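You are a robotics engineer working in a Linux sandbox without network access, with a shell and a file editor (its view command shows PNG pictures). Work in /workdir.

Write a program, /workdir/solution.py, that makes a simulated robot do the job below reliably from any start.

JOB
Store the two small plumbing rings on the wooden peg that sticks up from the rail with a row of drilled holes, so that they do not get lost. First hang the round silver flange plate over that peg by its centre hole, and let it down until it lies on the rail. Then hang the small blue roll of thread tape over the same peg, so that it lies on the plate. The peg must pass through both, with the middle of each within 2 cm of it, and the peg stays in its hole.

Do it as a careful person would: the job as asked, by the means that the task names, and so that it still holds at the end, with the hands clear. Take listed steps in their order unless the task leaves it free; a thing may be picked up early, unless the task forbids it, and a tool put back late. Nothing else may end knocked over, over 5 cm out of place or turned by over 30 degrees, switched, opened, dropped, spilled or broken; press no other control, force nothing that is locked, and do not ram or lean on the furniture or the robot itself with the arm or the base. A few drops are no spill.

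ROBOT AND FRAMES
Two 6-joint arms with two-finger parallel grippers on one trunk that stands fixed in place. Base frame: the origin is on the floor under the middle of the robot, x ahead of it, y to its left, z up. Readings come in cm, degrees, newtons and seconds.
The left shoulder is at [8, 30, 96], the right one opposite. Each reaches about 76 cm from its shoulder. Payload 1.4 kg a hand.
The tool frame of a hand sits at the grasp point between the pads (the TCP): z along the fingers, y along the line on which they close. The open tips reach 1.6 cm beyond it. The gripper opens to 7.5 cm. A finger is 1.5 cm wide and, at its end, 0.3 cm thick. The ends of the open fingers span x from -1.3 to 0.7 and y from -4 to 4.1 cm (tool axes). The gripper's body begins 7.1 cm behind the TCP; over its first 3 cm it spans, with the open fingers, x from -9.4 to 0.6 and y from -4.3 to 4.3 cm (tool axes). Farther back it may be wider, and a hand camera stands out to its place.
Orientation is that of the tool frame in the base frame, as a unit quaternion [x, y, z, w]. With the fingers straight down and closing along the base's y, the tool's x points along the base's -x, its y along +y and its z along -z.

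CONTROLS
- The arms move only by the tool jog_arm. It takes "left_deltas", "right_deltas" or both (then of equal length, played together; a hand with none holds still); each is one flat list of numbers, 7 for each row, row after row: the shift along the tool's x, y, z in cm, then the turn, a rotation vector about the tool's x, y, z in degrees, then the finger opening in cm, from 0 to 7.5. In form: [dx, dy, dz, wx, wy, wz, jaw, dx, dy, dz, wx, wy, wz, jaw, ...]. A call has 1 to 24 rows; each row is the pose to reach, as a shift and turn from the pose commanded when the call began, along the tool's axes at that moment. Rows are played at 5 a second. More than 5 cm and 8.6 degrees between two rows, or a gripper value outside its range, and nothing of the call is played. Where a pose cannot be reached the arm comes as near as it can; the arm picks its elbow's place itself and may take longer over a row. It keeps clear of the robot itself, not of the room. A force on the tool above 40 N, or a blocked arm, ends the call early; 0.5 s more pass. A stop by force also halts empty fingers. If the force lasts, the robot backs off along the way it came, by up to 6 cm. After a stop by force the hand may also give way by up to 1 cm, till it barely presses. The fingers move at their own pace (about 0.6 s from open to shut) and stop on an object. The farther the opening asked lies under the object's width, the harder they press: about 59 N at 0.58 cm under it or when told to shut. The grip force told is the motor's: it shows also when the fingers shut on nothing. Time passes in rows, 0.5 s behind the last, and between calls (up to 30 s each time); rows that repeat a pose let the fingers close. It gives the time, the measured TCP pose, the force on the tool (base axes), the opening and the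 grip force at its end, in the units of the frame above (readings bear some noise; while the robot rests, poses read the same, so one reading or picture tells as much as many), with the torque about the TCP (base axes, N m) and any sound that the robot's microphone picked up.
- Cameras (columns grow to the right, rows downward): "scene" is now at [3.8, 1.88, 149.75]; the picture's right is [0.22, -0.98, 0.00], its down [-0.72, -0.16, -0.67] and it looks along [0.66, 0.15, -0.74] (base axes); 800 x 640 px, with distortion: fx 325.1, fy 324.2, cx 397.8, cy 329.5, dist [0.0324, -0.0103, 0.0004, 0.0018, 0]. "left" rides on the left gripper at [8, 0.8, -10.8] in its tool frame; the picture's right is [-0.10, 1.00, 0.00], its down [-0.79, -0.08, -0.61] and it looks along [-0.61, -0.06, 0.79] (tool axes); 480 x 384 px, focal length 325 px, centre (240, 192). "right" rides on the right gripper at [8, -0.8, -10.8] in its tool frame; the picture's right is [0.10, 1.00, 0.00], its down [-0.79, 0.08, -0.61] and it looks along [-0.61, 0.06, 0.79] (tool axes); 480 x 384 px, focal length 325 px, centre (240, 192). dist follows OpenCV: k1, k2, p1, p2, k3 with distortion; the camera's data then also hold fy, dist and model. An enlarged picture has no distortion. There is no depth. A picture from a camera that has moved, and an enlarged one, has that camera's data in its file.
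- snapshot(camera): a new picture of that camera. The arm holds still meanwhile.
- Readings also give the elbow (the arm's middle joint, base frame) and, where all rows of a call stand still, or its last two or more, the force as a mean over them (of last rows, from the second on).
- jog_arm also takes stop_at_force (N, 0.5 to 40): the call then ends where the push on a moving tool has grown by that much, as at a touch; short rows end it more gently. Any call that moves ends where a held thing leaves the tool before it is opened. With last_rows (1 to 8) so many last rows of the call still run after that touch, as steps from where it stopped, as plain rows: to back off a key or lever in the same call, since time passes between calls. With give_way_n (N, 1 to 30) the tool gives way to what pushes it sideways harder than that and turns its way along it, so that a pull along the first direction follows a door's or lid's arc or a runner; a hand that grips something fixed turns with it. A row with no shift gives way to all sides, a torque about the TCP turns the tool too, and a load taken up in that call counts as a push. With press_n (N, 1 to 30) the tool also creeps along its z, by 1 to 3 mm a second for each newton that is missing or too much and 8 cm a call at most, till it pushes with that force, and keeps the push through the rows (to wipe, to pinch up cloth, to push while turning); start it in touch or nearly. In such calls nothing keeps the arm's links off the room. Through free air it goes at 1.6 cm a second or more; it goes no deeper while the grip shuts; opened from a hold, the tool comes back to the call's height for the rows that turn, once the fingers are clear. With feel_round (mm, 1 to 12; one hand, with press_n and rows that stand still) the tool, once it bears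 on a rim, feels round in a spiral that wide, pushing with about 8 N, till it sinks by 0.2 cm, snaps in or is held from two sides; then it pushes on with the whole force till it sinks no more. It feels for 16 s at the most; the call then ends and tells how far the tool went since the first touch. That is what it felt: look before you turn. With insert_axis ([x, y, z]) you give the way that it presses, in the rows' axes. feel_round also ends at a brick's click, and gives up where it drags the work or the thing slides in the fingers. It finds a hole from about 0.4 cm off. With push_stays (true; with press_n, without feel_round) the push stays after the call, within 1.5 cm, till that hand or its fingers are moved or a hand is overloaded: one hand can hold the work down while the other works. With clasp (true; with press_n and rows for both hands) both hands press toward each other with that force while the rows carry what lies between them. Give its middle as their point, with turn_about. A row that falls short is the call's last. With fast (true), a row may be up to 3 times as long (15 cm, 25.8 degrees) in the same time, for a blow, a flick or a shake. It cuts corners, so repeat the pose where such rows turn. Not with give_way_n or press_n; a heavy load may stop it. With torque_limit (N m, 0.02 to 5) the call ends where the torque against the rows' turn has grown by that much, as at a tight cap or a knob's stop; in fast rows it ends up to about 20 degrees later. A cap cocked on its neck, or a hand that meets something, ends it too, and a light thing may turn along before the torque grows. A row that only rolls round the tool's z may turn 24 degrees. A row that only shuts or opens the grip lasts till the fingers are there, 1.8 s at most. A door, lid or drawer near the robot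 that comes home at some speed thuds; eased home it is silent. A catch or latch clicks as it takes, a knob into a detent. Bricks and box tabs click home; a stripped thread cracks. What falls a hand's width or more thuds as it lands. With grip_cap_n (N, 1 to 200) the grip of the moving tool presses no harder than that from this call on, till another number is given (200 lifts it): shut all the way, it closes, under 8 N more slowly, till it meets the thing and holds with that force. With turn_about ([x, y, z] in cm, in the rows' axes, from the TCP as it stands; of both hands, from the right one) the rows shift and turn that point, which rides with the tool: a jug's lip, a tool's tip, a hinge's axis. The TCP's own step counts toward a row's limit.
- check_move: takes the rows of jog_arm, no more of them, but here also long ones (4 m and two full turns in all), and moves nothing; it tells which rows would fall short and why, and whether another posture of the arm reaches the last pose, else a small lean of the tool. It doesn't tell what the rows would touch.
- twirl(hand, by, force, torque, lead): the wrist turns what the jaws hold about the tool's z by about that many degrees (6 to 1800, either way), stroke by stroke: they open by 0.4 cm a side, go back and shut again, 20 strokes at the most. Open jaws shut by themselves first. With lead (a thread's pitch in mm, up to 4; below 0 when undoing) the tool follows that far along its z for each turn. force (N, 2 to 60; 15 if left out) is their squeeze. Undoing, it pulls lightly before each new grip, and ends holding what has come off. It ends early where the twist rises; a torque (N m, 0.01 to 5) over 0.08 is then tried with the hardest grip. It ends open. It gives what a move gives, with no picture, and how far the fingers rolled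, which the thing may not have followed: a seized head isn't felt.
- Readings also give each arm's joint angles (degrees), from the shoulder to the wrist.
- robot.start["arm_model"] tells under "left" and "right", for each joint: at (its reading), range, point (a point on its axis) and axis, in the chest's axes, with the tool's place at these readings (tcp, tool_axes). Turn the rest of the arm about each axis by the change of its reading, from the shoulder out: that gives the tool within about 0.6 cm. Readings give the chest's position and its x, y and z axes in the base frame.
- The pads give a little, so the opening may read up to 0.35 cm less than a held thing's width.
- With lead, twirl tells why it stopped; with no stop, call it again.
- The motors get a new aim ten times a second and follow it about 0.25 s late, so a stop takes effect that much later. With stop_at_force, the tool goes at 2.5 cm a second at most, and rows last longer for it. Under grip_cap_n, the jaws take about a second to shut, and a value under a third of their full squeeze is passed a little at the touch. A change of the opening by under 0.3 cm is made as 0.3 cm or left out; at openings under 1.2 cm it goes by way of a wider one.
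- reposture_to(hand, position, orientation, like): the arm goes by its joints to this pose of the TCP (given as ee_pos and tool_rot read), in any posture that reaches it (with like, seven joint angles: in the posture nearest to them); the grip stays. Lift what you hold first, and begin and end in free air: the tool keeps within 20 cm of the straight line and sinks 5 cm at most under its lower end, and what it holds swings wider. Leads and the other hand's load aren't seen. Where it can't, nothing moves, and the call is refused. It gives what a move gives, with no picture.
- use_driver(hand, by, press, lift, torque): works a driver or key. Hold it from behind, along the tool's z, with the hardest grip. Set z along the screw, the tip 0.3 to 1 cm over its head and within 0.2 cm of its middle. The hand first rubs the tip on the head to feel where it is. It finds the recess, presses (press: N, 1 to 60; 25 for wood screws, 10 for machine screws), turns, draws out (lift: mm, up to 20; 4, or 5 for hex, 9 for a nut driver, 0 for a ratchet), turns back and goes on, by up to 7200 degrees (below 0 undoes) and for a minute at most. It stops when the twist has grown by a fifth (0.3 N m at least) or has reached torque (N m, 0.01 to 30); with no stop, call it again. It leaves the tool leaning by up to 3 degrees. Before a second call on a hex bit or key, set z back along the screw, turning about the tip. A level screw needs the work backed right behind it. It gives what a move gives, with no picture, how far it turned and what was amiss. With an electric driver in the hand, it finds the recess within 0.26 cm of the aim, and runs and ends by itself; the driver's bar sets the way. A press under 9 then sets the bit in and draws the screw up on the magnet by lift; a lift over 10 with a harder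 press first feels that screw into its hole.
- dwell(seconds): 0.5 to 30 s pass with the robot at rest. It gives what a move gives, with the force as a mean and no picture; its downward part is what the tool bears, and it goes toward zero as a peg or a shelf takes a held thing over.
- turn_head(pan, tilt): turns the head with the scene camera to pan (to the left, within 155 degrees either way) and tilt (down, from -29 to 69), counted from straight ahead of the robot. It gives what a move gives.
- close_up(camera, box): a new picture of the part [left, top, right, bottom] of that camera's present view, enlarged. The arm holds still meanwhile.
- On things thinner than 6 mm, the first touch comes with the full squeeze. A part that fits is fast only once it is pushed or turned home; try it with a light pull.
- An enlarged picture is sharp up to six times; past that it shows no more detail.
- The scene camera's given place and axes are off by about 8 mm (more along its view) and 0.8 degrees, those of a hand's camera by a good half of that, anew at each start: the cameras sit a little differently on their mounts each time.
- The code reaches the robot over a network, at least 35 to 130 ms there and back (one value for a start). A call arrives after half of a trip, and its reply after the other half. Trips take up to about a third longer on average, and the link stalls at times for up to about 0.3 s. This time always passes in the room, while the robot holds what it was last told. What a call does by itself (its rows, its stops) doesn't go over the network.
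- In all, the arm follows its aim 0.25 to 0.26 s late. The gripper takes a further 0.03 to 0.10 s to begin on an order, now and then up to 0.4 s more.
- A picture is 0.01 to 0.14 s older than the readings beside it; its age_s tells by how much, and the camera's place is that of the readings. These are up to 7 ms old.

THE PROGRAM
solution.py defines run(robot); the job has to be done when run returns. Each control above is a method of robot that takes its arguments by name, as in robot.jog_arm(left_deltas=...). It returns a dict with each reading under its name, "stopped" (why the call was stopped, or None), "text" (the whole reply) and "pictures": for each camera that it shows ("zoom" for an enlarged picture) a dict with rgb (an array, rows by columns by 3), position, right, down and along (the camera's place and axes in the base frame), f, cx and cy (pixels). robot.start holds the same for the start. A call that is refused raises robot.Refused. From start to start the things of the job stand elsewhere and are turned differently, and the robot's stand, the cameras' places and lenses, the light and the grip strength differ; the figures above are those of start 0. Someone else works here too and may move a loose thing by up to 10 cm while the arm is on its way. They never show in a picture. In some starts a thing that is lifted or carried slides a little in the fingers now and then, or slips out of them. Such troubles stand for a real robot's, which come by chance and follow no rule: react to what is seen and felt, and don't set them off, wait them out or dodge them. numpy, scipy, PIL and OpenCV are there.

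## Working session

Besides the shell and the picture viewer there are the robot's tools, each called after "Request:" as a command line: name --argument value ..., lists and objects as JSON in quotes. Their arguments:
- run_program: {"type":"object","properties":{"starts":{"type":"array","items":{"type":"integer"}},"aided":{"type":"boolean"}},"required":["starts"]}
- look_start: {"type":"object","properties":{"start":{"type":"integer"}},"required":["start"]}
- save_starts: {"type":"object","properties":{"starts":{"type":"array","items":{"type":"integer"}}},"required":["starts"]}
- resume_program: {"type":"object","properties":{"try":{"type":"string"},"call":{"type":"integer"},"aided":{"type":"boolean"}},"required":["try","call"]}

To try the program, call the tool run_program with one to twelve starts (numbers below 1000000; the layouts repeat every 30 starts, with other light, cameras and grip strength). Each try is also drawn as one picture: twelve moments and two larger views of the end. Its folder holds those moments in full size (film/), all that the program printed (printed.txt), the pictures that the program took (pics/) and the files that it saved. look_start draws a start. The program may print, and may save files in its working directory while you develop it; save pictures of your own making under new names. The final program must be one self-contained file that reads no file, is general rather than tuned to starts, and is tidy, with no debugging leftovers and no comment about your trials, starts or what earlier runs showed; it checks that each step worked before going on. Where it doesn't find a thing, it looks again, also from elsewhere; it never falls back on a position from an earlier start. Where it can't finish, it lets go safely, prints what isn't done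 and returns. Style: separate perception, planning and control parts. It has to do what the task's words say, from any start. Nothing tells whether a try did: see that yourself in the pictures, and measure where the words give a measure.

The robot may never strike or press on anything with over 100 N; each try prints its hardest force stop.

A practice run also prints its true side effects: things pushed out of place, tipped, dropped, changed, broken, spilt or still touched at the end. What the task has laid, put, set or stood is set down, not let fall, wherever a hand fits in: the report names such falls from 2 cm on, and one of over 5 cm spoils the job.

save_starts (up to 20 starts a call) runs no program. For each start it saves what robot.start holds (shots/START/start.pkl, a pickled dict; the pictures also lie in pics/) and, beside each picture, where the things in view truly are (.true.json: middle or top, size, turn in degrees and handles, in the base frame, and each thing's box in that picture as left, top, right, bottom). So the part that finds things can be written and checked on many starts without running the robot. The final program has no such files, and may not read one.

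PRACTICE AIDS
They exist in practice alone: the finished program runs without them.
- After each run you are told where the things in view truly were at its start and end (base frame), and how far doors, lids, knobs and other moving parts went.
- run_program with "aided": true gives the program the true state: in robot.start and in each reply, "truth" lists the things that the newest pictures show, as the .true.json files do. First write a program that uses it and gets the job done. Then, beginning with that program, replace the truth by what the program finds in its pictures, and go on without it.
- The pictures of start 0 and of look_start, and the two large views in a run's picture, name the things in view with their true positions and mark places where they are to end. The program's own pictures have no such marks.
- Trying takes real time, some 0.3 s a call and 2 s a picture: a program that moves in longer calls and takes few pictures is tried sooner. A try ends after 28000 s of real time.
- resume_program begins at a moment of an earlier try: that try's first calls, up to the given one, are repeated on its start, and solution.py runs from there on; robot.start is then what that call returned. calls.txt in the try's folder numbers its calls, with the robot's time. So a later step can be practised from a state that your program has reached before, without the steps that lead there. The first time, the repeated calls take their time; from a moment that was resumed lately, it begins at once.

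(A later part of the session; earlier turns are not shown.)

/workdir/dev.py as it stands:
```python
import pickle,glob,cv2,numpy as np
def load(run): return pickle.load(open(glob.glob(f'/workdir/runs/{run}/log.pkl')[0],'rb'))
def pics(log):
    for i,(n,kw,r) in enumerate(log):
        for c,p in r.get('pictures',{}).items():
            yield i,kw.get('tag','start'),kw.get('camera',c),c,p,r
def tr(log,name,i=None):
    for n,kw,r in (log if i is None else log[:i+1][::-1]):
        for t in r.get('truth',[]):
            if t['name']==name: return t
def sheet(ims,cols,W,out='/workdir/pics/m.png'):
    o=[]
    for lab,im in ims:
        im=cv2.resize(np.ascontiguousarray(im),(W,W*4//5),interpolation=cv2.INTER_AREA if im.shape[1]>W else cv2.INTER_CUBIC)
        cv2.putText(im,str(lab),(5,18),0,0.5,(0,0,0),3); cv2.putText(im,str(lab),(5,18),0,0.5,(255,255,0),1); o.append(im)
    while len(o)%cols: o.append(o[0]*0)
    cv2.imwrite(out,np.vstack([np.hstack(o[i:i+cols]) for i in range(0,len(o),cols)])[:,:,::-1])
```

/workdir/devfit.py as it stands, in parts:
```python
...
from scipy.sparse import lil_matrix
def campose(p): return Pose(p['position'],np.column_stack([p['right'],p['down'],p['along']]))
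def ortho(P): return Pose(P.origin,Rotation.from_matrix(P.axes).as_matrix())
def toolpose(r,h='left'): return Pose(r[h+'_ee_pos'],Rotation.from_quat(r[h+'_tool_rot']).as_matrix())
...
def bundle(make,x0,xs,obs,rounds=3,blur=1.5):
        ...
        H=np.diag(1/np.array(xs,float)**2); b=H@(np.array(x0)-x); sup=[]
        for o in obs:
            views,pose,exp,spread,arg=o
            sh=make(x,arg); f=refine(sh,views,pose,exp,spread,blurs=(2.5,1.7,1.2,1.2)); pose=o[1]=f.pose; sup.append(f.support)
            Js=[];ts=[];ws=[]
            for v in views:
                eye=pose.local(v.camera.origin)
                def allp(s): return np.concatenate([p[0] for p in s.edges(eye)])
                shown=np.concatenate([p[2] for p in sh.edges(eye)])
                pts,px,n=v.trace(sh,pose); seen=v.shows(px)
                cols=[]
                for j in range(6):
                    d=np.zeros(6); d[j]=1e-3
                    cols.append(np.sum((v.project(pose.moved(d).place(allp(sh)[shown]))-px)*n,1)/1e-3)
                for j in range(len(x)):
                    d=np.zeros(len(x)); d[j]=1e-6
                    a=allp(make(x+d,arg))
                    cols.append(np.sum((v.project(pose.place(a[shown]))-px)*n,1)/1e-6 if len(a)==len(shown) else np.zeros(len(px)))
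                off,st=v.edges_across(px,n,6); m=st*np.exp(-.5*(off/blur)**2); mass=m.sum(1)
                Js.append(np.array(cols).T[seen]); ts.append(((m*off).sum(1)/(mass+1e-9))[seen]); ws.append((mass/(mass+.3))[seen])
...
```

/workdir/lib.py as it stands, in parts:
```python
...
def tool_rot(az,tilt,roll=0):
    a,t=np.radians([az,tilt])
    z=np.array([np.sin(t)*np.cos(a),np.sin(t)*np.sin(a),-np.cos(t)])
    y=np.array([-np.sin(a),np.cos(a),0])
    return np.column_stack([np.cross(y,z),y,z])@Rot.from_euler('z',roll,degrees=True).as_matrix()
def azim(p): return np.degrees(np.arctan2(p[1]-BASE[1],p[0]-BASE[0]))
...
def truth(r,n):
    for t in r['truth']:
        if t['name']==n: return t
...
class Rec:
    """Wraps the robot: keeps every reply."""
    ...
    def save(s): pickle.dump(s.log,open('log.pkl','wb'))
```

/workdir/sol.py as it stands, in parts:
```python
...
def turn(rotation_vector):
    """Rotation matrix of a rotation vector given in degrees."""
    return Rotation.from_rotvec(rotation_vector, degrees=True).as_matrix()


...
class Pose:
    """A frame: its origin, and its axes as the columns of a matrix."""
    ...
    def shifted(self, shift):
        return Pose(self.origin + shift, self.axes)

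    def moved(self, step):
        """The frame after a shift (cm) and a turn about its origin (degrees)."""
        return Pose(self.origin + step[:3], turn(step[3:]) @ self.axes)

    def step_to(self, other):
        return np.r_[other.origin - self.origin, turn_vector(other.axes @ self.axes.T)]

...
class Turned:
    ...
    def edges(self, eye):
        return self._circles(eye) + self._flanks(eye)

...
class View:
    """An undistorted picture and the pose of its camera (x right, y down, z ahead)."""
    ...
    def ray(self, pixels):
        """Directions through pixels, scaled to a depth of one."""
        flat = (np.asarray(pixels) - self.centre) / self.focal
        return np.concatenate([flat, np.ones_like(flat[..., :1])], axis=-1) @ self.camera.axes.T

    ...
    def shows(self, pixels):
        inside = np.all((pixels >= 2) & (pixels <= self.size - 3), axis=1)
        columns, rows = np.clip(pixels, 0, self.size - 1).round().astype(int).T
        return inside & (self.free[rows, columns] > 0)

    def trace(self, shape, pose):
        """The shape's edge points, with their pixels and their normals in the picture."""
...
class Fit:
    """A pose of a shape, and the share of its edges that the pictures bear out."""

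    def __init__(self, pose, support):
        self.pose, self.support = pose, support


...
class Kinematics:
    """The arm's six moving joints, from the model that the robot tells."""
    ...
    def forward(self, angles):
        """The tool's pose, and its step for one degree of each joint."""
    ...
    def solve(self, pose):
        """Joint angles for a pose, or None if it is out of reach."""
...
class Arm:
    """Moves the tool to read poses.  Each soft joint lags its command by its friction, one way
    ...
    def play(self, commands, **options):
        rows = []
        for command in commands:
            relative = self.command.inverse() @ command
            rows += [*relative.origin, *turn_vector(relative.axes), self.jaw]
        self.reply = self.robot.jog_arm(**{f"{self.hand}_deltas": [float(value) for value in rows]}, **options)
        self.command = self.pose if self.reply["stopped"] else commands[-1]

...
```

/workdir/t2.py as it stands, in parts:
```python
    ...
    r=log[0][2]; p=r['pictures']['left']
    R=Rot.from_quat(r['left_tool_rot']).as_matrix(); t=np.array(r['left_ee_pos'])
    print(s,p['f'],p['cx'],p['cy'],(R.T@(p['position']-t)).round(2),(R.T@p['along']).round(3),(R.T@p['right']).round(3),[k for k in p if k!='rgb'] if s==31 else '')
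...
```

Request:
run_program --starts '[31,45]' --aided true

```text
start 31: the program ran to its end; ended at 50 s after 48 calls; force stops 0; side effects: none; picture: runs/011_start31/film.png
truly, at the start (base frame, cm): pipe flange middle [60.0, 5.0, 90.5], turned 0.0 degrees; fitter's bench top top [98.0, 5.0, 90.0], turned 90.0 degrees; thread tape middle [57.2, 12.4, 90.7], turned -89.0 degrees; sanding disc middle [60.5, 32.0, 90.1], turned 0.0 degrees; shelf pin middle [60.0, -20.0, 90.8], turned 178.0 degrees; cabinet knob middle [62.3, -32.0, 91.7], turned 65.0 degrees; hardware tray middle [66.0, -25.0, 91.5], turned 90.0 degrees; cabinet knob middle [66.8, -32.4, 91.7], turned 93.0 degrees; cup hinge middle [67.4, -25.4, 91.1], turned -171.0 degrees; shelf pin middle [64.3, -12.4, 90.8], turned -163.0 degrees; wood glue bottle middle [63.0, 47.0, 98.4], turned 60.0 degrees; cup hinge middle [67.5, -17.3, 91.1], turned -177.0 degrees; cabinet knob middle [70.8, -32.3, 91.7], turned 95.0 degrees; joining peg middle [70.0, 23.5, 93.7], turned 0.0 degrees; dowelled rail middle [70.0, 21.0, 91.7], turned 90.0 degrees; cabinet knob middle [71.2, -36.8, 91.7], turned 110.0 degrees
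truly, at the end (base frame, cm): pipe flange middle [60.0, 5.0, 90.5], turned 0.0 degrees; fitter's bench top top [98.0, 5.0, 90.0], turned 90.0 degrees; thread tape middle [57.2, 12.4, 90.7], turned -89.0 degrees; joining peg middle [70.0, 23.5, 93.7], turned 0.0 degrees; dowelled rail middle [70.0, 21.0, 91.7], turned 90.0 degrees; sanding disc middle [60.5, 32.0, 90.1], turned 0.0 degrees; shelf pin middle [60.0, -20.0, 90.8], turned 178.0 degrees; cabinet knob middle [62.3, -32.0, 91.7], turned 65.0 degrees; filled rail middle [87.0, 35.0, 90.9], turned 86.0 degrees; wood glue bottle middle [63.0, 47.0, 98.4], turned 60.0 degrees; hardware tray middle [66.0, -25.0, 91.5], turned 90.0 degrees; hinge stile middle [84.0, 3.0, 91.6], turned 84.0 degrees; cabinet knob middle [66.8, -32.4, 91.7], turned 93.0 degrees; cup hinge middle [67.4, -25.4, 91.1], turned -171.0 degrees; carpenter pencil middle [97.0, 18.0, 90.4], turned 20.0 degrees; shelf pin middle [64.3, -12.4, 90.8], turned -163.0 degrees

start 45: the program crashed; ended at 36 s after 35 calls; force stops 0; side effects: none; picture: runs/011_start45/film.png
truly, at the start (base frame, cm): pipe flange middle [60.0, -5.0, 90.5], turned 0.0 degrees; fitter's bench top top [98.0, -5.0, 90.0], turned 90.0 degrees; thread tape middle [56.1, 10.2, 90.7], turned 42.0 degrees; shelf pin middle [60.0, -30.0, 90.8], turned 178.0 degrees; sanding disc middle [60.5, 22.0, 90.1], turned 0.0 degrees; wood glue bottle middle [63.0, 37.0, 98.4], turned 60.0 degrees; shelf pin middle [64.3, -22.4, 90.8], turned -163.0 degrees; hardware tray middle [66.0, -35.0, 91.5], turned 90.0 degrees; cup hinge middle [67.5, -27.3, 91.1], turned -177.0 degrees; cup hinge middle [67.4, -35.4, 91.1], turned -171.0 degrees; shelf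 pin middle [68.3, -22.5, 90.8], turned -171.0 degrees; sanding disc middle [63.0, 51.0, 90.1], turned 0.0 degrees; shelf pin middle [71.7, -22.4, 90.8], turned -165.0 degrees; joining peg middle [70.0, 13.5, 93.7], turned 0.0 degrees; dowelled rail middle [70.0, 11.0, 91.7], turned 90.0 degrees; cabinet knob middle [71.2, -46.8, 91.7], turned 110.0 degrees
truly, at the end (base frame, cm): pipe flange middle [60.0, -5.0, 90.5], turned 0.0 degrees; fitter's bench top top [98.0, -5.0, 90.0], turned 90.0 degrees; thread tape middle [56.1, 10.2, 90.7], turned 42.0 degrees; joining peg middle [70.0, 13.5, 93.7], turned 0.0 degrees; dowelled rail middle [70.0, 11.0, 91.7], turned 90.0 degrees; sanding disc middle [60.5, 22.0, 90.1], turned 0.0 degrees; shelf pin middle [60.0, -30.0, 90.8], turned 178.0 degrees; filled rail middle [87.0, 25.0, 90.9], turned 86.0 degrees; wood glue bottle middle [63.0, 37.0, 98.4], turned 60.0 degrees; hinge stile screw middle [84.2, -4.9, 94.5], slid to 0.0 (shut 0.0, open 1.4); shelf pin middle [64.3, -22.4, 90.8], turned -163.0 degrees; hinge stile middle [84.0, -7.0, 91.6], turned 84.0 degrees; hardware tray middle [66.0, -35.0, 91.5], turned 90.0 degrees; hinge stile screw middle [83.8, -9.1, 94.5], slid to 0.0 (shut 0.0, open 1.4); cup hinge middle [67.5, -27.3, 91.1], turned -177.0 degrees; cup hinge middle [67.4, -35.4, 91.1], turned -171.0 degrees
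truly, parts that move: hinge stile screw slides from 0 (shut) to 14 (open) mm: 0 at the start, 0 to 0 on the way, 0 at the end
Traceback (most recent call last):
  File "solution.py", line 6, in run
    try: go(robot)
         ~~^^^^^^^
  File "solution.py", line 25, in go
    for j in range(3): mv(U)
                       ~~^^^
  File "solution.py", line 16, in mv
    A.move(T,**kw); print(T.origin.round(2),'err',T.step_to(A.pose).round(2),'lo',A.lag[-1].round(2),'hi',A.lag[1].round(2),A.angles,A.reply['stopped'] or '',file=out)
    ~~~~~~^^^^^^^^
  File "/workdir/sol.py", line 360, in move
    change = self.kinematics.solve(target) - self.kinematics.solve(before)
             ~~~~~~~~~~~~~~~~~~~~~~~~~~~~~~^~~~~~~~~~~~~~~~~~~~~~~~~~~~~~~
TypeError: unsupported operand type(s) for -: 'float' and 'NoneType'
```

```bash
cd /workdir; cut -c1-200 runs/011_start31/dbg.txt | head -40 | sed 's/  */ /g'; echo; sed 's/  */ /g' runs/011_start45/dbg.txt | cut -c1-200 | sed -n '1,14p'
```

```text
[ 39.7 29.85 100.57] err [-0.19 0.01 -0.13 0. 0.46 0. ] lo [-0.02 0.08 -0.49 -0.04 0. -0.02] hi [-0.02 0.08 0. -0.04 0. 0. ] [ 0.4 25.2 68.1 87. 90.1 -0.3] 
[ 63. 23.5 101.7] err [ 0. 0.24 0.77 -0.5 -0.47 0.25] lo [ 0.34 0.08 -0.49 -0.71 0. -0.31] hi [ 0.34 0.49 0.77 -0.04 0.34 -0.31] [ 6.3 29. 73.4 22.1 90.4 0.8] 
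[69. 23.5 99.2] err [ 0.16 -0.28 0.29 0.01 -0.75 0.01] lo [ 0.03 0.17 -0.51 -0.71 -0.31 -0.41] hi [ 0.34 0.59 0.77 0.63 0.34 -0.31] [ 6.2 46. 52.4 25.7 90.3 0.1] 
[ 69. 23.5 100.7] err [ 0.07 -0.18 0.03 0.15 0.02 -0.2 ] lo [-0.15 -0.23 0.29 -1.14 -0.39 -0.28] hi [ 0.16 0.19 1.57 0.2 0.27 -0.18] [ 6.1 47.3 46.7 31. 90.1 0. ] 

[ 69.03 23.47 100.86] err [ 0.08 0.04 -0.69 0.25 0.38 -0.17] lo [-0.11 -0.61 0.29 -0.53 -0.39 0.12] hi [0.2 0.19 0.93 0.2 0.32 0.23] [ 5.9 47.1 48.4 29.6 90.3 -0.1] 
[ 69.03 23.47 100.86] err [-0.09 -0.1 -0.46 0.27 0.63 -0.17] lo [-0.11 -0.92 0.23 -0.53 -0.47 0.12] hi [ 0.07 -0.12 0.93 -0.09 0.24 0.42] [ 6.1 47.1 47.7 30.6 90.4 0. ] 
[ 69.03 23.47 100.86] err [-0.02 -0.06 -0.31 -0.05 0.39 -0.33] lo [-0.08 -1.2 0.28 -0.68 -0.12 0.25] hi [ 0.07 -0.12 0.98 -0.09 0.24 0.55] [ 6. 47. 47.6 30.4 90.1 0. ] 

[ 69.33 23.74 100.52] err [-0.12 -0.09 -0.01 -0.26 0.12 0.02] lo [-0.13 -1.2 -0.2 -0.58 -0.02 -0. ] hi [ 0.03 0.17 -0.2 0. 0.34 0.29] [ 5.5 47.1 47.9 29.6 89.4 0.5] 
[ 69.33 23.74 100.52] err [ 0. 0.14 0.26 -0.02 -0.25 0.29] lo [-0.03 -0.98 -0.17 -0.58 -0.02 -0.11] hi [ 0.12 0.38 -0.17 0. 0.18 0.29] [ 5.4 47.3 47.2 30. 89.5 0.4] 
[ 69.33 23.74 100.52] err [ 0.03 0.04 0.34 0.13 -0.31 -0.02] lo [-0.03 -0.93 0.3 -0.81 -0.08 0.04] hi [ 0.14 0.44 0.3 -0.23 0.18 0.45] [ 5.5 47.4 46.8 30.1 89.4 0.1] 

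[ 68.42 23.45 100.39] err [-0.03 0.2 -0.14 -0.17 -0.09 -0. ] lo [ 0.23 -0.6 -0.65 -0.07 -0.08 0.04] hi [ 0.4 0.44 -0.65 -0.07 0.49 0.47] [ 5.7 43.9 54.2 26.5 89.6 0.2] 
[ 68.42 23.45 100.39] err [ 0.05 -0.19 0.03 -0.08 -0.35 0.05] lo [ 0.03 -0.6 -1.09 -0.07 -0.26 -0.16] hi [ 0.2 0.6 -0.65 0.57 0.31 0.27] [ 6.1 44.1 53.6 26.6 90.1 0.4] 
[ 68.42 23.45 100.39] err [ 0.04 -0.12 0.36 -0.18 -0.35 0. ] lo [-0.05 -0.51 -0.68 -0.22 -0.25 -0.33] hi [ 0.2 0.69 -0.24 0.43 0.31 0.27] [ 6. 44.2 52.8 27.3 89.7 0.4] 

[ 69.1 23.76 100.67] err [-0.01 -0.06 0.06 -0.21 -0.34 -0.06] lo [-0.06 -0.07 -1.56 0.58 -0.25 -0.44] hi [ 0.19 1.13 -1.12 1.22 0.45 0.27] [ 5.9 46.4 48.8 29.2 90.5 -0.4] 
[ 69.1 23.76 100.67] err [ 0.06 -0.07 0.05 0.2 -0.2 -0.1 ] lo [-0.16 -0.1 -1.51 0.74 -0.37 -0.26] hi [-0.16 1.09 -1.07 1.39 0.33 0.46] [ 5.9 46.9 47.9 29.8 90.6 -0.7] 
[ 69.1 23.76 100.67] err [-0.06 -0.11 0.39 -0.09 -0.03 -0.26] lo [-0.21 -0.1 -0.24 -0.07 -0.15 -0.26] hi [-0.16 1.09 0.2 0.57 0.33 0.5 ] [ 5.9 46.8 47.1 30.8 90.3 -0.4] 

[ 69.23 23.52 100.51] err [-0.06 0.04 -0.65 0.05 0.43 0.04] lo [-0.19 -0.04 -1.12 0.75 -0.17 -0.27] hi [-0.14 1.16 -1.12 0.75 0.31 0.5 ] [ 5.8 47.4 48.6 29.3 89.9 0.4] 
[ 69.23 23.52 100.51] err [ 0. -0. -0.35 0.1 0.53 0.19] lo [-0.19 -0.56 -0.65 0.26 -0.39 -0.37] hi [-0.19 0.64 -0.65 0.26 -0.39 0.4 ] [ 5.8 47.9 46.8 30.6 89.9 0.5] 
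[ 69.23 23.52 100.51] err [ 0.01 -0.02 -0.25 -0.01 0.02 -0.37] lo [-0.13 -0.53 -1.26 0.84 -0.03 -0.13] hi [-0.13 0.64 -1.26 0.84 -0.03 0.4 ] [ 5.7 47.2 48.3 29.3 89.4 0.2] 

[ 68.75 23.45 100.66] err [ 0.12 0.08 0.59 -0.27 -0.85 0.08] lo [-0.13 -0.12 -1.24 0.84 -0.03 -0.25] hi [-0. 1.06 -1.24 1.28 0.11 0.4 ] [ 6. 45.7 48.9 29.5 90.3 0.1] 
[ 68.75 23.45 100.66] err [ 0. 0.08 0.37 -0.03 -0.2 0.19] lo [-0.08 -0.12 -0.64 0.37 -0.14 -0.34] hi [ 0.05 1.12 -0.64 0.81 -0. 0.4 ] [ 6. 46.1 48.4 30.5 90.6 0.1] 
[ 68.75 23.45 100.66] err [ 0.1 0.02 -0.36 0.1 0.26 -0.02] lo [-0.06 -0.62 -0.64 0.38 -0.15 -0.26] hi [ 0.07 0.62 -0.41 0.81 -0. 0.48] [ 6.1 46.6 48.8 30. 90.5 0. ] 

[ 68.84 23.47 100.9 ] err [-0.12 -0.14 -0.24 -0.56 0.64 -0.03] lo [-0.06 -0.86 -0.35 -0.26 -0.15 -0.26] hi [ 0.07 0.62 -0.11 0.18 0.39 -0.02] [ 6.3 46. 49.2 29.8 91.1 0.6] 
[ 68.84 23.47 100.9 ] err [ 0.07 -0.04 0.21 -0.24 -0.3 -0.24] lo [ 0.14 -0.84 -0.35 -0.19 -0.15 -0.26] hi [ 0.14 0.64 0.12 0.25 0.76 -0.02] [ 6.3 45.7 49.5 28.9 91.2 0.1] 
[ 68.84 23.47 100.9 ] err [-0.1 0.09 -0.02 0.18 0.25 0.24] lo [ 0.14 -0.79 -0.31 -0.19 -0.43 -0.27] hi [ 0.14 0.69 0.16 -0.12 0.47 -0.02] [ 6.3 45.6 49.7 29.3 91.7 0.1] 

[ 69.34 23.7 100.77] err [ 0.12 -0.32 0.38 0.15 -0.6 -0.62] lo [-0.11 -0.79 0.35 -0.16 -0.25 -0.27] hi [ 0.14 0.59 0.35 -0.09 0.47 0.37] [ 6.1 49.3 42.3 33.5 90.6 0.4] 
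[ 69.34 23.7 100.77] err [-0.05 -0.12 -0.07 0.01 -0.03 0.2 ] lo [-0.29 -0.55 -0.27 0.31 -0.25 -0.48] hi [-0.04 0.59 -0.27 0.31 0.16 0.16] [ 6. 49.2 43.1 33.5 91. 0.9] 
[ 69.34 23.7 100.77] err [-0.09 0.01 -0.05 0.13 0.32 -0.01] lo [-0.3 -0.55 0.07 -0.24 -0.32 -0.41] hi [-0.05 0.47 0.07 -0.24 0.16 0.16] [ 5.8 49.4 42.4 34.2 90.8 0.7] 

[ 69.45 23.83 100.79] err [-0.07 0.14 -0.32 0.25 0.3 -0.02] lo [-0.21 -0.46 -0.61 0.03 -0.35 -0.16] hi [ 0.04 0.47 -0.61 0.03 0.13 0.4 ] [ 5.3 48.4 45.3 31.6 89.7 0.3] 
[ 69.45 23.83 100.79] err [ 0.04 -0.12 0.48 -0.09 -0.3 0.08] lo [-0.21 -0.46 0.57 -0.7 -0.48 -0.16] hi [-0.08 0.32 0.57 -0.7 -0.48 0.24] [ 5.5 48.6 43.6 32.3 89.7 0.6] 
[ 69.45 23.83 100.79] err [ 0.04 0.04 0.1 0.02 -0.2 -0.13] lo [-0.14 -0.39 0.54 -0.54 -0.34 -0.02] hi [-0.08 0.32 0.54 -0.54 -0.34 0.24] [ 5.4 48.5 44.5 31.7 89.5 0.4] 

[ 39.82 30.09 100.58] err [-0.24 0.02 0.04 -0.11 0. 0.11] lo [ 0.14 0.61 -0.79 0. 0. -0.09] hi [ 0.14 0.61 0. 0.18 0.12 -0.09] [-0.4 24.7 68.3 86.6 89.6 -0.2] 
[ 63. 13.5 101.7] err [ 0.08 0.05 0.14 -0.12 0.44 0.12] lo [ 0.14 0.06 0.68 -1.3 0. -0.28] hi [ 0.26 0.06 1.46 0.18 0.26 -0.28] [16.4 35.2 64.5 25.7 91.5 1.4] 
[69. 13.5 99.2] err [ 0.06 -0.05 0.4 0.08 -0. -0.14] lo [ 0.11 -0.91 3.44 -1.64 0.04 -0.15] hi [ 0.26 -0.91 4.23 -1.64 0.26 -0.15] [14.8 54.4 36.6 34. 90.2 0. ] 
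[ 69. 13.5 100.7] err [-0.17 0.05 -0.26 0.22 0.24 -0.08] lo [ 0.1 0.12 1.06 -0.58 0.04 0.01] hi [ 0.26 0.12 1.85 -0.58 0.23 0.01] [14.8 54.7 33.7 36.9 90.3 0. ] 

[ 69.03 13.47 100.86] err [-0.08 -0.22 -0.07 0.05 0.01 -0.16] lo [ 0.04 0.38 0.42 -0.21 -0.03 0.01] hi [ 0.04 0.38 1.21 -0.21 0.15 0.01] [15. 55.4 31.9 37.5 90.6 0.1] 
[ 69.03 13.47 100.86] err [-0.05 -0.01 -0.33 0.09 0.36 -0.17] lo [ 0.05 0.39 -0.13 -0.06 0.12 0.11] hi [ 0.05 0.39 0.66 -0.06 0.15 0.11] [14.8 55.4 32.3 37.4 90.4 0.1] 
[ 69.03 13.47 100.86] err [-0.05 -0.04 -0.14 0.16 0.15 0.15] lo [-0.07 0.47 -0.45 0.02 -0.13 0.06] hi [-0.07 0.47 0.34 0.02 -0.13 0.06] [14.9 55.5 31.9 37.6 90.7 0.2] 

[ 69.33 13.74 100.52] err [-0.05 -0.03 -0.96 0.31 0.78 -0.01] lo [-0.14 0.36 -1.13 0.77 -0.24 0.06] hi [-0.07 0.36 -1.13 0.77 -0.13 0.12] [14.3 56.1 33.2 36.2 89.7 0.3] 
[ 69.33 13.74 100.52] err [-0.03 0.04 0.11 0.17 0.12 0.09] lo [-0.15 -0.02 -0.04 -0.1 -0.4 0.06] hi [-0.09 -0.02 -0.04 -0.1 -0.4 0.17] [14.3 56. 31.2 37.4 89.7 0.3] 
[ 69.33 13.74 100.52] err [ 0.03 0. -0.32 -0.02 0.25 -0.02] lo [-0.1 -0.24 -0.22 0.06 -0.31 0.03] hi [-0.04 -0.02 -0.22 0.06 -0.31 0.14] [14.3 56.1 32. 36.8 89.5 0.4] 

[ 68.42 13.45 100.39] err [ 0.07 0.22 -0.76 -0.01 1.11 0.11] lo [-0.1 -1.47 1.02 -1.02 -0.31 -0.08] hi [ 0.26 -1.25 1.02 -1.02 0.01 0.03] [14.5 52.5 39.4 33.7 89.6 0.5] 
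```

```bash
cd /workdir; cat > t5.py <<'E'
from devfit import *
np.set_printoptions(linewidth=200,suppress=True)
log=load('011_start31'); K=Kinematics(log[0][2],'left')
C=toolpose(log[0][2]); rows=[]
for n,kw,r in log[1:]:
    if n=='jog_arm':
        d=np.array(kw['left_deltas']).reshape(-1,7)[-1]; C=C@Pose(d[:3],turn(d[3:6]))
        q=np.array(r['left_joint angles'])[K.moving]; P=toolpose(r)
        b=K.forward(q)[0].step_to(P)
        rows.append((r['time'],K.solve(C),q,K.solve(P),b))
b=np.array([r[4] for r in rows[9:]]); print('bias',b.mean(0).round(2),'sd',b.std(0).round(3))
b=np.array([r[3]-r[2] for r in rows[9:]]); print('q bias',b.mean(0).round(2),'sd',b.std(0).round(3))
W,H=520,420; im=np.full((2*H,3*W,3),255,np.uint8)
for j in range(6):
    c=np.array([r[1][j] for r in rows[7:]]); m=np.array([r[2][j] for r in rows[7:]]); m2=np.array([r[3][j] for r in rows[7:]])
    lo=min(c.min(),m.min()); hi=max(c.max(),m.max())
    for a,col in((c,(0,0,255)),(m,(255,0,0)),(m2,(0,160,0))):
        pts=np.column_stack([np.arange(len(a))/len(a)*(W-20)+10+j%3*W,(hi-a)/(hi-lo)*(H-40)+30+j//3*H]).astype(np.int32)
        cv2.polylines(im,[pts],False,col,1,cv2.LINE_AA)
        for p in pts: cv2.circle(im,tuple(map(int,p)),2,col,-1)
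    cv2.putText(im,f'j{j} range {hi-lo:.2f}',(j%3*W+10,j//3*H+18),0,.6,(0,0,0),1)
cv2.imwrite('pics/m.png',im)
for n,kw,r in log[:10]:
    print(n,r.get('left_ee_pos'),r.get('left_tool_rot'),r.get('left_joint angles'),r.get('left_opening'),[ (p['position'],p['along']) for c,p in r.get('pictures',{}).items() if c in('zoom','left')])
E
python t5.py
```

```text
bias [-0.01  0.   -0.01  0.01  0.    0.01] sd [0.016 0.035 0.038 0.058 0.077 0.066]
q bias [ 0.   -0.06  0.12 -0.06  0.02 -0.  ] sd [0.032 0.075 0.149 0.133 0.075 0.046]
start [39.7, 29.87, 88.57] [0.005, 1.0, 0.001, 0.0] [0.3, 26.7, 0.0, 93.2, 60.1, 90.1, -0.3] 7.49 [(array([31.7 , 30.67, 99.32]), array([ 0.6088, -0.0647, -0.7907]))]
jog_arm [39.7, 29.85, 88.57] [0.005, 1.0, 0.001, 0.0] [0.3, 26.7, 0.0, 93.2, 60.1, 90.1, -0.3] 7.49 []
close_up None None None None [(array([31.7 , 30.65, 99.32]), array([ 0.6088, -0.0651, -0.7907]))]
jog_arm [39.7, 29.83, 88.57] [0.006, 1.0, 0.001, 0.0] [0.4, 26.7, 0.0, 93.2, 60.1, 90.1, -0.3] 5.5 []
close_up None None None None [(array([31.7 , 30.64, 99.32]), array([ 0.6087, -0.0654, -0.7907]))]
jog_arm [39.7, 29.82, 88.57] [0.006, 1.0, 0.001, 0.0] [0.4, 26.7, 0.0, 93.2, 60.1, 90.1, -0.3] 3.01 []
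close_up None None None None [(array([31.7 , 30.63, 99.32]), array([ 0.6087, -0.0655, -0.7907]))]
jog_arm [39.7, 29.85, 88.57] [0.005, 1.0, 0.001, 0.0] [0.3, 26.7, 0.0, 93.2, 60.1, 90.1, -0.3] 7.49 []
close_up None None None None [(array([31.7 , 30.66, 99.32]), array([ 0.6087, -0.0652, -0.7907]))]
jog_arm [39.51, 29.86, 100.44] [0.005, 1.0, 0.001, -0.004] [0.4, 25.2, 0.0, 68.1, 87.0, 90.1, -0.3] 7.49 []
```

View /workdir/pics/m.png

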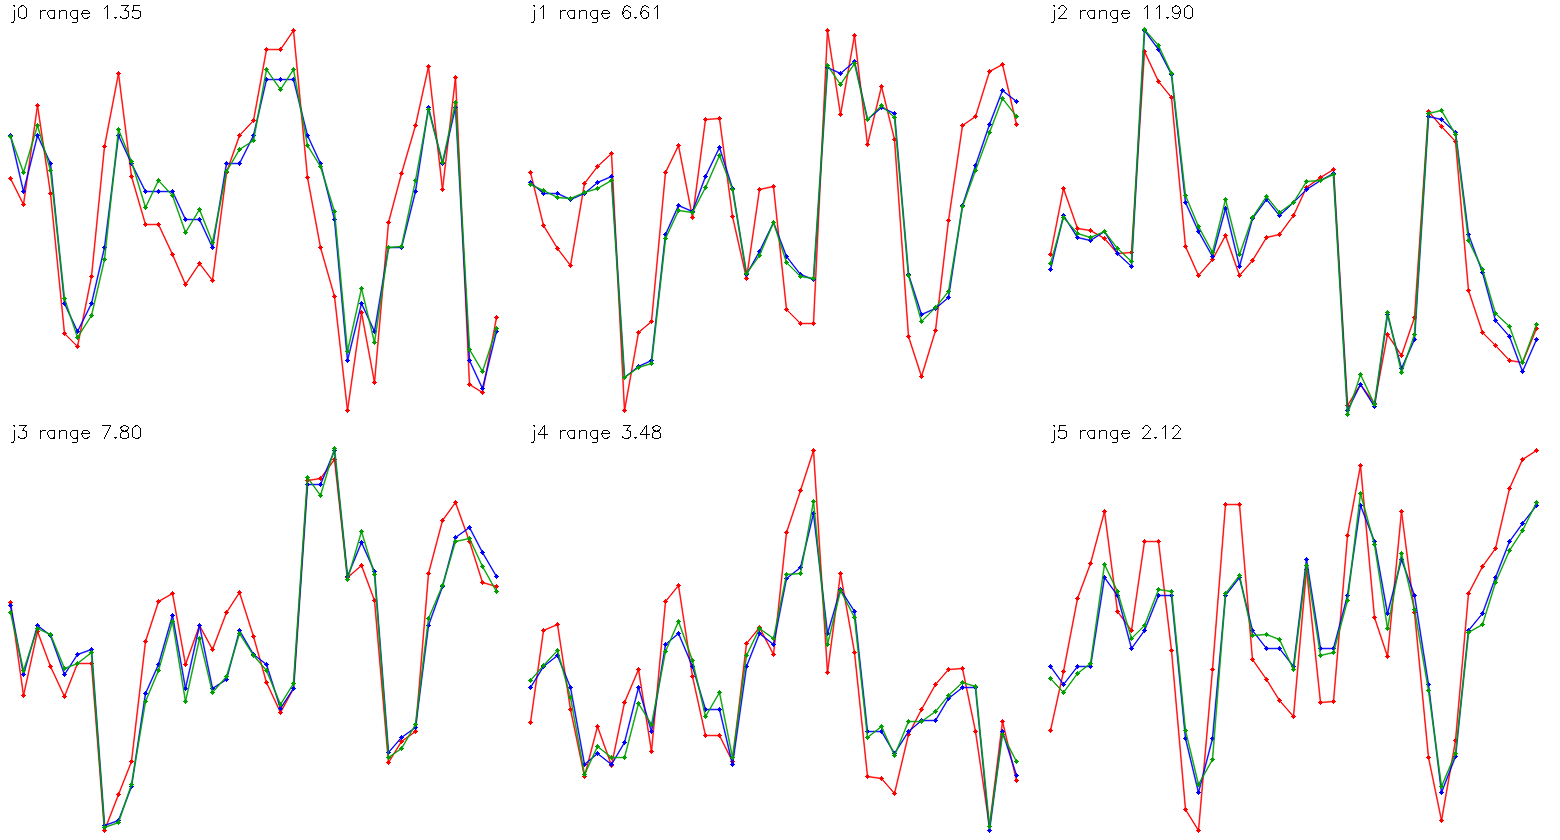

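```bash
cd /workdir; cat > solution.py <<'E'
import sys; sys.path.insert(0,'/workdir')
from lib import Rec,tool_rot,azim,truth
from sol import *
np.set_printoptions(linewidth=200,suppress=True)
def run(robot):
    robot=Rec(robot)
    try: go(robot)
    finally: robot.save()
def go(robot):
    s=robot.start; A=Arm(robot,'left'); out=open('dbg.txt','w')
    P=np.array(truth(s,'joining peg')['centre'])
    for jaw in (7.5,5.5,3,7.5):
        A.jaw=jaw; A.play([A.command]*4)
        robot.tag='fingers'
        robot.close_up(camera='left',box=[80,64,400,320])
    def line(a,b,n): return [a.moved(a.step_to(b)*k/n) for k in range(1,n+1)]
    def mv(L,tag=''):
        A.play(L); print(tag,'err',A.command.step_to(A.pose).round(2),A.angles,A.reply['stopped'] or '',file=out)
    mv(line(A.command,A.command.shifted([0,0,12]),4))
    R=tool_rot(azim(P),56 if P[0]>67 else 47)
    T=Pose(P+[-1,0,6.5],R)
    mv(line(A.command,T,14))
    rng=np.random.default_rng(0)
    for mode in 'AB':
      for k in range(7):
        U=T.moved(rng.normal(size=6)*[.25,.25,.15,.5,.5,.5])
        top=U.shifted([0,0,3])
        L=line(A.command,top,4)+line(top,U,12)
        if mode=='B':
            for j in range(10):
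                a=(1-j/10)*[1,1,-1,-1][j%4]
                L[2+j]=L[2+j].moved(np.r_[R[:,1]*.6*a,R[:,2]*1.0*a])
        mv(L,mode)
        mv(line(U,U.shifted([0,0,-.6]),3),'    ')
        mv(line(A.command,U.shifted([0,0,-1.8]),4),'    ')
    for d in [.15]*6+[-.15]*8:
        mv([A.command.shifted(R[:,1]*d)],'lat')
    out.close()
E
```

```text
(no output)
```

Request:
run_program --starts '[45]' --aided true

```text
start 45: the program ran to its end; ended at 75 s after 66 calls; force stops 0; side effects: none; picture: runs/012_start45/film.png
truly, at the start (base frame, cm): pipe flange middle [60.0, -5.0, 90.5], turned 0.0 degrees; fitter's bench top top [98.0, -5.0, 90.0], turned 90.0 degrees; thread tape middle [56.1, 10.2, 90.7], turned 42.0 degrees; shelf pin middle [60.0, -30.0, 90.8], turned 178.0 degrees; sanding disc middle [60.5, 22.0, 90.1], turned 0.0 degrees; wood glue bottle middle [63.0, 37.0, 98.4], turned 60.0 degrees; shelf pin middle [64.3, -22.4, 90.8], turned -163.0 degrees; hardware tray middle [66.0, -35.0, 91.5], turned 90.0 degrees; cup hinge middle [67.5, -27.3, 91.1], turned -177.0 degrees; cup hinge middle [67.4, -35.4, 91.1], turned -171.0 degrees; shelf pin middle [68.3, -22.5, 90.8], turned -171.0 degrees; sanding disc middle [63.0, 51.0, 90.1], turned 0.0 degrees; shelf pin middle [71.7, -22.4, 90.8], turned -165.0 degrees; joining peg middle [70.0, 13.5, 93.7], turned 0.0 degrees; dowelled rail middle [70.0, 11.0, 91.7], turned 90.0 degrees; cabinet knob middle [71.2, -46.8, 91.7], turned 110.0 degrees
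truly, at the end (base frame, cm): pipe flange middle [60.0, -5.0, 90.5], turned 0.0 degrees; fitter's bench top top [98.0, -5.0, 90.0], turned 90.0 degrees; thread tape middle [56.1, 10.2, 90.7], turned 42.0 degrees; joining peg middle [70.0, 13.5, 93.7], turned 0.0 degrees; dowelled rail middle [70.0, 11.0, 91.7], turned 90.0 degrees; sanding disc middle [60.5, 22.0, 90.1], turned 0.0 degrees; shelf pin middle [60.0, -30.0, 90.8], turned 178.0 degrees; wood glue bottle middle [63.0, 37.0, 98.4], turned 60.0 degrees; shelf pin middle [64.3, -22.4, 90.8], turned -163.0 degrees; filled rail middle [87.0, 25.0, 90.9], turned 86.0 degrees; hardware tray middle [66.0, -35.0, 91.5], turned 90.0 degrees; hinge stile screw middle [84.2, -4.9, 94.5], slid to 0.0 (shut 0.0, open 1.4); cup hinge middle [67.5, -27.3, 91.1], turned -177.0 degrees; cup hinge middle [67.4, -35.4, 91.1], turned -171.0 degrees; shelf pin middle [68.3, -22.5, 90.8], turned -171.0 degrees; hinge stile middle [84.0, -7.0, 91.6], turned 84.0 degrees
truly, parts that move: hinge stile screw slides from 0 (shut) to 14 (open) mm: 0 at the start, 0 to 0 on the way, 0 at the end
```

```bash
cd /workdir; cat runs/012_start45/dbg.txt
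```

```text
 err [-0.32  0.02 -0.02 -0.   -0.11  0.  ] [-0.3 24.6 68.7 86.5 89.6 -0.3] 
 err [ 0.02  0.2   0.35 -0.4   0.18  0.32] [14.5 53.2 37.1 33.7 90.   0.5] 
A err [ 0.15  0.22  3.07 -0.56 -0.47  0.13] [14.5 60.6 16.6 46.  90.1  0.5] 
     err [ 0.02  0.23  1.26 -0.05  1.59  0.15] [14.5 57.  28.1 40.2 90.1  0.4] 
     err [-0.07  0.21  1.35 -0.    1.53  0.03] [14.5 54.1 36.4 34.7 90.1  0.4] 
A err [-0.35  0.02  3.86 -0.15 -0.54  0.03] [14.4 60.6 15.4 47.1 89.7  0.4] 
     err [-0.44 -0.08  1.86  0.47  1.86 -0.08] [14.5 57.5 26.1 41.9 89.7  0.4] 
     err [-0.27  0.04  2.24  0.35  1.36  0.03] [14.3 55.2 32.8 37.  89.7  0.4] 
A err [ 0.04  0.29  4.74 -0.19 -0.45  0.32] [14.6 58.3 17.9 46.9 89.9  0.5] 
     err [0.02 0.26 2.76 0.43 1.95 0.22] [14.6 56.8 25.3 43.5 89.9  0.4] 
     err [0.01 0.25 3.37 0.21 1.46 0.27] [14.6 53.6 33.2 38.2 89.9  0.4] 
A err [-0.47  0.02  4.44 -1.37 -0.64 -0.08] [14.5 58.5 18.  46.5 89.9  0.4] 
     err [-0.58  0.03  2.64 -0.68  1.6  -0.11] [14.5 56.1 26.8 42.3 90.1  0.4] 
     err [-0.57  0.06  2.84 -0.68  1.24  0.05] [14.5 53.2 35.  36.8 90.1  0.4] 
A err [-0.74  0.28  4.44 -0.05 -0.14  0.04] [14.5 60.4 13.9 49.2 90.   0.5] 
     err [-0.79  0.39  2.79  0.41  1.92  0.15] [14.4 56.8 25.1 43.7 89.9  0.5] 
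     err [-0.67  0.32  3.55  0.21  1.17  0.1 ] [14.5 53.8 32.4 38.5 90.   0.5] 
A err [-0.48  0.31  5.47 -1.08 -1.58  0.03] [14.6 57.2 18.3 46.8 90.   0.5] 
     err [-0.52  0.32  3.21 -0.38  1.07  0.09] [14.6 55.1 27.4 42.5 90.1  0.5] 
     err [-0.54  0.37  3.35 -0.46  0.82 -0.06] [14.6 51.7 36.6 36.5 90.1  0.5] 
A err [-0.55  0.4   5.38 -1.45 -0.86 -0.51] [14.5 57.9 16.7 47.8 90.1  0.5] 
     err [-0.64  0.49  3.6  -0.97  1.41 -0.39] [14.4 54.8 27.1 42.8 90.   0.5] 
     err [-0.7   0.44  3.66 -0.95  1.15 -0.49] [14.5 51.3 36.6 36.5 90.1  0.5] 
B err [-1.18  0.29  5.34 -0.63 -1.69 -0.67] [14.4 57.6 17.3 47.9 90.   0.6] 
     err [-1.03  0.2   3.92 -0.07  0.05 -0.62] [14.5 56.9 22.5 45.3 90.   0.5] 
     err [-1.    0.25  3.71 -0.04  0.3  -0.62] [14.4 53.6 31.9 39.5 90.   0.5] 
B err [-1.19  0.2   5.59 -0.15 -1.47  0.04] [14.4 58.7 14.9 48.8 90.   0.5] 
     err [-1.19  0.22  3.18  0.5   1.34  0.19] [14.3 55.7 26.1 43.6 90.   0.5] 
     err [-1.1   0.19  3.76  0.37  0.68  0.04] [14.3 52.5 34.2 37.9 90.   0.5] 
B err [-0.97  0.65  6.9  -0.49 -1.79  0.03] [14.4 54.8 19.7 47.3 90.  -0.6] 
     err [-1.03  0.73  5.04  0.13  0.61  0.2 ] [14.3 52.8 27.9 43.5 90.  -0.6] 
     err [-0.87  0.66  5.05  0.39  0.58 -0.04] [14.3 50.8 34.6 38.8 89.9 -0.9] 
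B err [-1.15  0.99  6.19  0.46 -1.87 -0.42] [14.4 56.1 17.9 48.4 89.9 -0.8] 
     err [-1.19  1.06  4.03  1.11  0.84 -0.26] [14.3 54.2 26.5 44.6 89.8 -0.8] 
     err [-1.1   0.98  4.69  0.98  0.18 -0.41] [14.4 50.9 34.5 39.  89.9 -0.8] 
B err [-1.71  0.49  6.65  0.95 -1.8  -0.93] [14.2 56.8 15.9 49.6 89.5 -0.7] 
     err [-1.57  0.45  4.53  1.61  0.6  -0.9 ] [14.2 54.9 24.5 45.4 89.5 -0.7] 
     err [-1.72  0.48  5.14  1.38  0.01 -0.83] [14.2 50.1 35.5 38.5 89.5 -0.7] 
B err [-1.73  0.88  7.1   0.43 -2.04 -0.8 ] [14.3 56.9 14.4 50.4 89.8 -0.6] 
     err [-1.66  0.88  5.28  1.02  0.21 -0.91] [14.3 53.  26.5 44.4 89.8 -0.6] 
     err [-1.69  0.74  5.68  0.86 -0.29 -0.96] [14.5 49.7 35.1 38.8 89.8 -0.5] 
B err [-1.84  0.46  7.94  0.21 -2.36 -0.1 ] [14.2 52.9 21.  47.6 89.6 -0.9] 
     err [-1.68  0.45  5.82  0.84  0.14  0.05] [14.2 52.2 27.2 44.7 89.6 -0.9] 
     err [-1.62  0.44  6.21  0.73 -0.36 -0.1 ] [14.2 49.  35.6 39.  89.6 -0.9] 
lat err [-1.64  0.36  6.21  0.78 -0.36  0.05] [14.1 49.  35.6 39.  89.5 -1. ] 
lat err [-1.65  0.37  6.26  0.68 -0.35 -0.  ] [13.9 49.  35.6 39.  89.4 -1. ] 
lat err [-1.65  0.28  6.3   0.66 -0.45  0.  ] [13.9 49.  35.6 39.  89.4 -1. ] 
lat err [-1.63  0.33  6.28  0.6  -0.54  0.11] [13.6 48.8 36.  38.7 89.1 -1.2] 
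lat err [-1.64  0.35  6.3   0.6  -0.54  0.11] [13.5 48.8 36.  38.7 89.  -1.3] 
lat err [-1.68  0.22  6.33  0.6  -0.54  0.11] [13.4 48.7 36.  38.6 89.  -1.2] 
lat err [-1.65  0.32  6.32  0.6  -0.54  0.11] [13.5 48.7 36.  38.6 89.  -1.2] 
lat err [-1.62  0.39  6.39  0.64 -0.61 -0.  ] [13.6 48.7 35.9 38.7 89.1 -1.2] 
lat err [-1.59  0.47  6.55  0.51 -0.85 -0.05] [13.6 48.7 35.8 38.6 89.1 -1.2] 
lat err [-1.58  0.49  6.54  0.55 -0.95 -0.15] [13.8 48.6 35.9 38.5 89.1 -1.2] 
lat err [-1.54  0.62  6.57  0.55 -0.95 -0.15] [13.8 48.6 35.9 38.4 89.1 -1.2] 
lat err [-1.52  0.71  6.5   0.56 -0.85 -0.15] [13.8 48.5 36.2 38.3 89.1 -1.2] 
lat err [-1.52  0.71  6.54  0.6  -0.96 -0.25] [13.9 48.5 36.1 38.4 89.2 -1.2] 
lat err [-1.54  0.7   6.59  0.67 -0.87 -0.35] [14.1 48.5 36.1 38.4 89.3 -1.2] 
```

```bash
cd /workdir; python - <<'E'
import re
s=open('devfit.py').read()
s=s.replace("""                shown=np.concatenate([p[2] for p in sh.edges(eye)])
                pts,px,n=v.trace(sh,pose); seen=v.shows(px)
""","""                pts,px,n=v.trace(sh,pose); seen=v.shows(px)
                shown=np.concatenate([p[2] for p in sh.edges(eye)])
""")
open('devfit.py','w').write(s)
E
cat > t6.py <<'E'
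from devfit import *
import pickle
np.set_printoptions(linewidth=200,suppress=True)
NOM=ortho(Pose([8,.8,-10.8],np.column_stack([[-.098,.995,0],[-.787,-.078,-.612],[-.609,-.06,.791]])))
r=pickle.load(open('shots/0/start.pkl','rb')); v=View(r['pictures']['left'],NOM)
def bp(uv,ax,val):
    d=v.ray(np.array([479-uv[0],383-uv[1]],float)); return (NOM.origin+d*(val-NOM.origin[ax])/d[ax]).round(2)
print('L outer',[bp(u,0,.5) for u in [(18,124),(104,189),(140,229),(145,228)]])
print('R outer',[bp(u,0,.5) for u in [(447,72),(366,156),(349,171),(321,214),(316,214)]])
print('L inner',[bp(u,1,3.85) for u in [(145,228),(147,208),(143,170),(124,56)]])
print('R inner',[bp(u,1,-3.85) for u in [(316,214),(310,195),(309,160),(311,10)]])
ims=[]
for run in ['011_start31','011_start45']:
    for i,t,cam,c,p,r in pics(load(run)):
        if t=='fingers' and i<7: ims.append((i,p['rgb'][::-1,::-1]))
sheet(ims,3,560)
E
python t6.py
```

```text
L outer [array([ 0.5 ,  6.18, -4.87]), array([ 0.5 ,  4.85, -1.81]), array([0.5 , 4.27, 0.98]), array([0.5 , 4.05, 0.94])]
R outer [array([ 0.5 , -5.7 , -5.72]), array([ 0.5 , -4.41, -2.53]), array([ 0.5 , -4.  , -1.78]), array([ 0.5 , -3.51,  0.99]), array([ 0.5 , -3.28,  0.96])]
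L inner [array([0.97, 3.85, 0.21]), array([-0.01,  3.85,  0.23]), array([-1.14,  3.85, -0.86]), array([-3.35,  3.85, -4.55])]
R inner [array([-0.55, -3.85,  2.61]), array([-1.79, -3.85,  2.68]), array([-3.02, -3.85,  1.34]), array([-6.81, -3.85, -4.32])]
```

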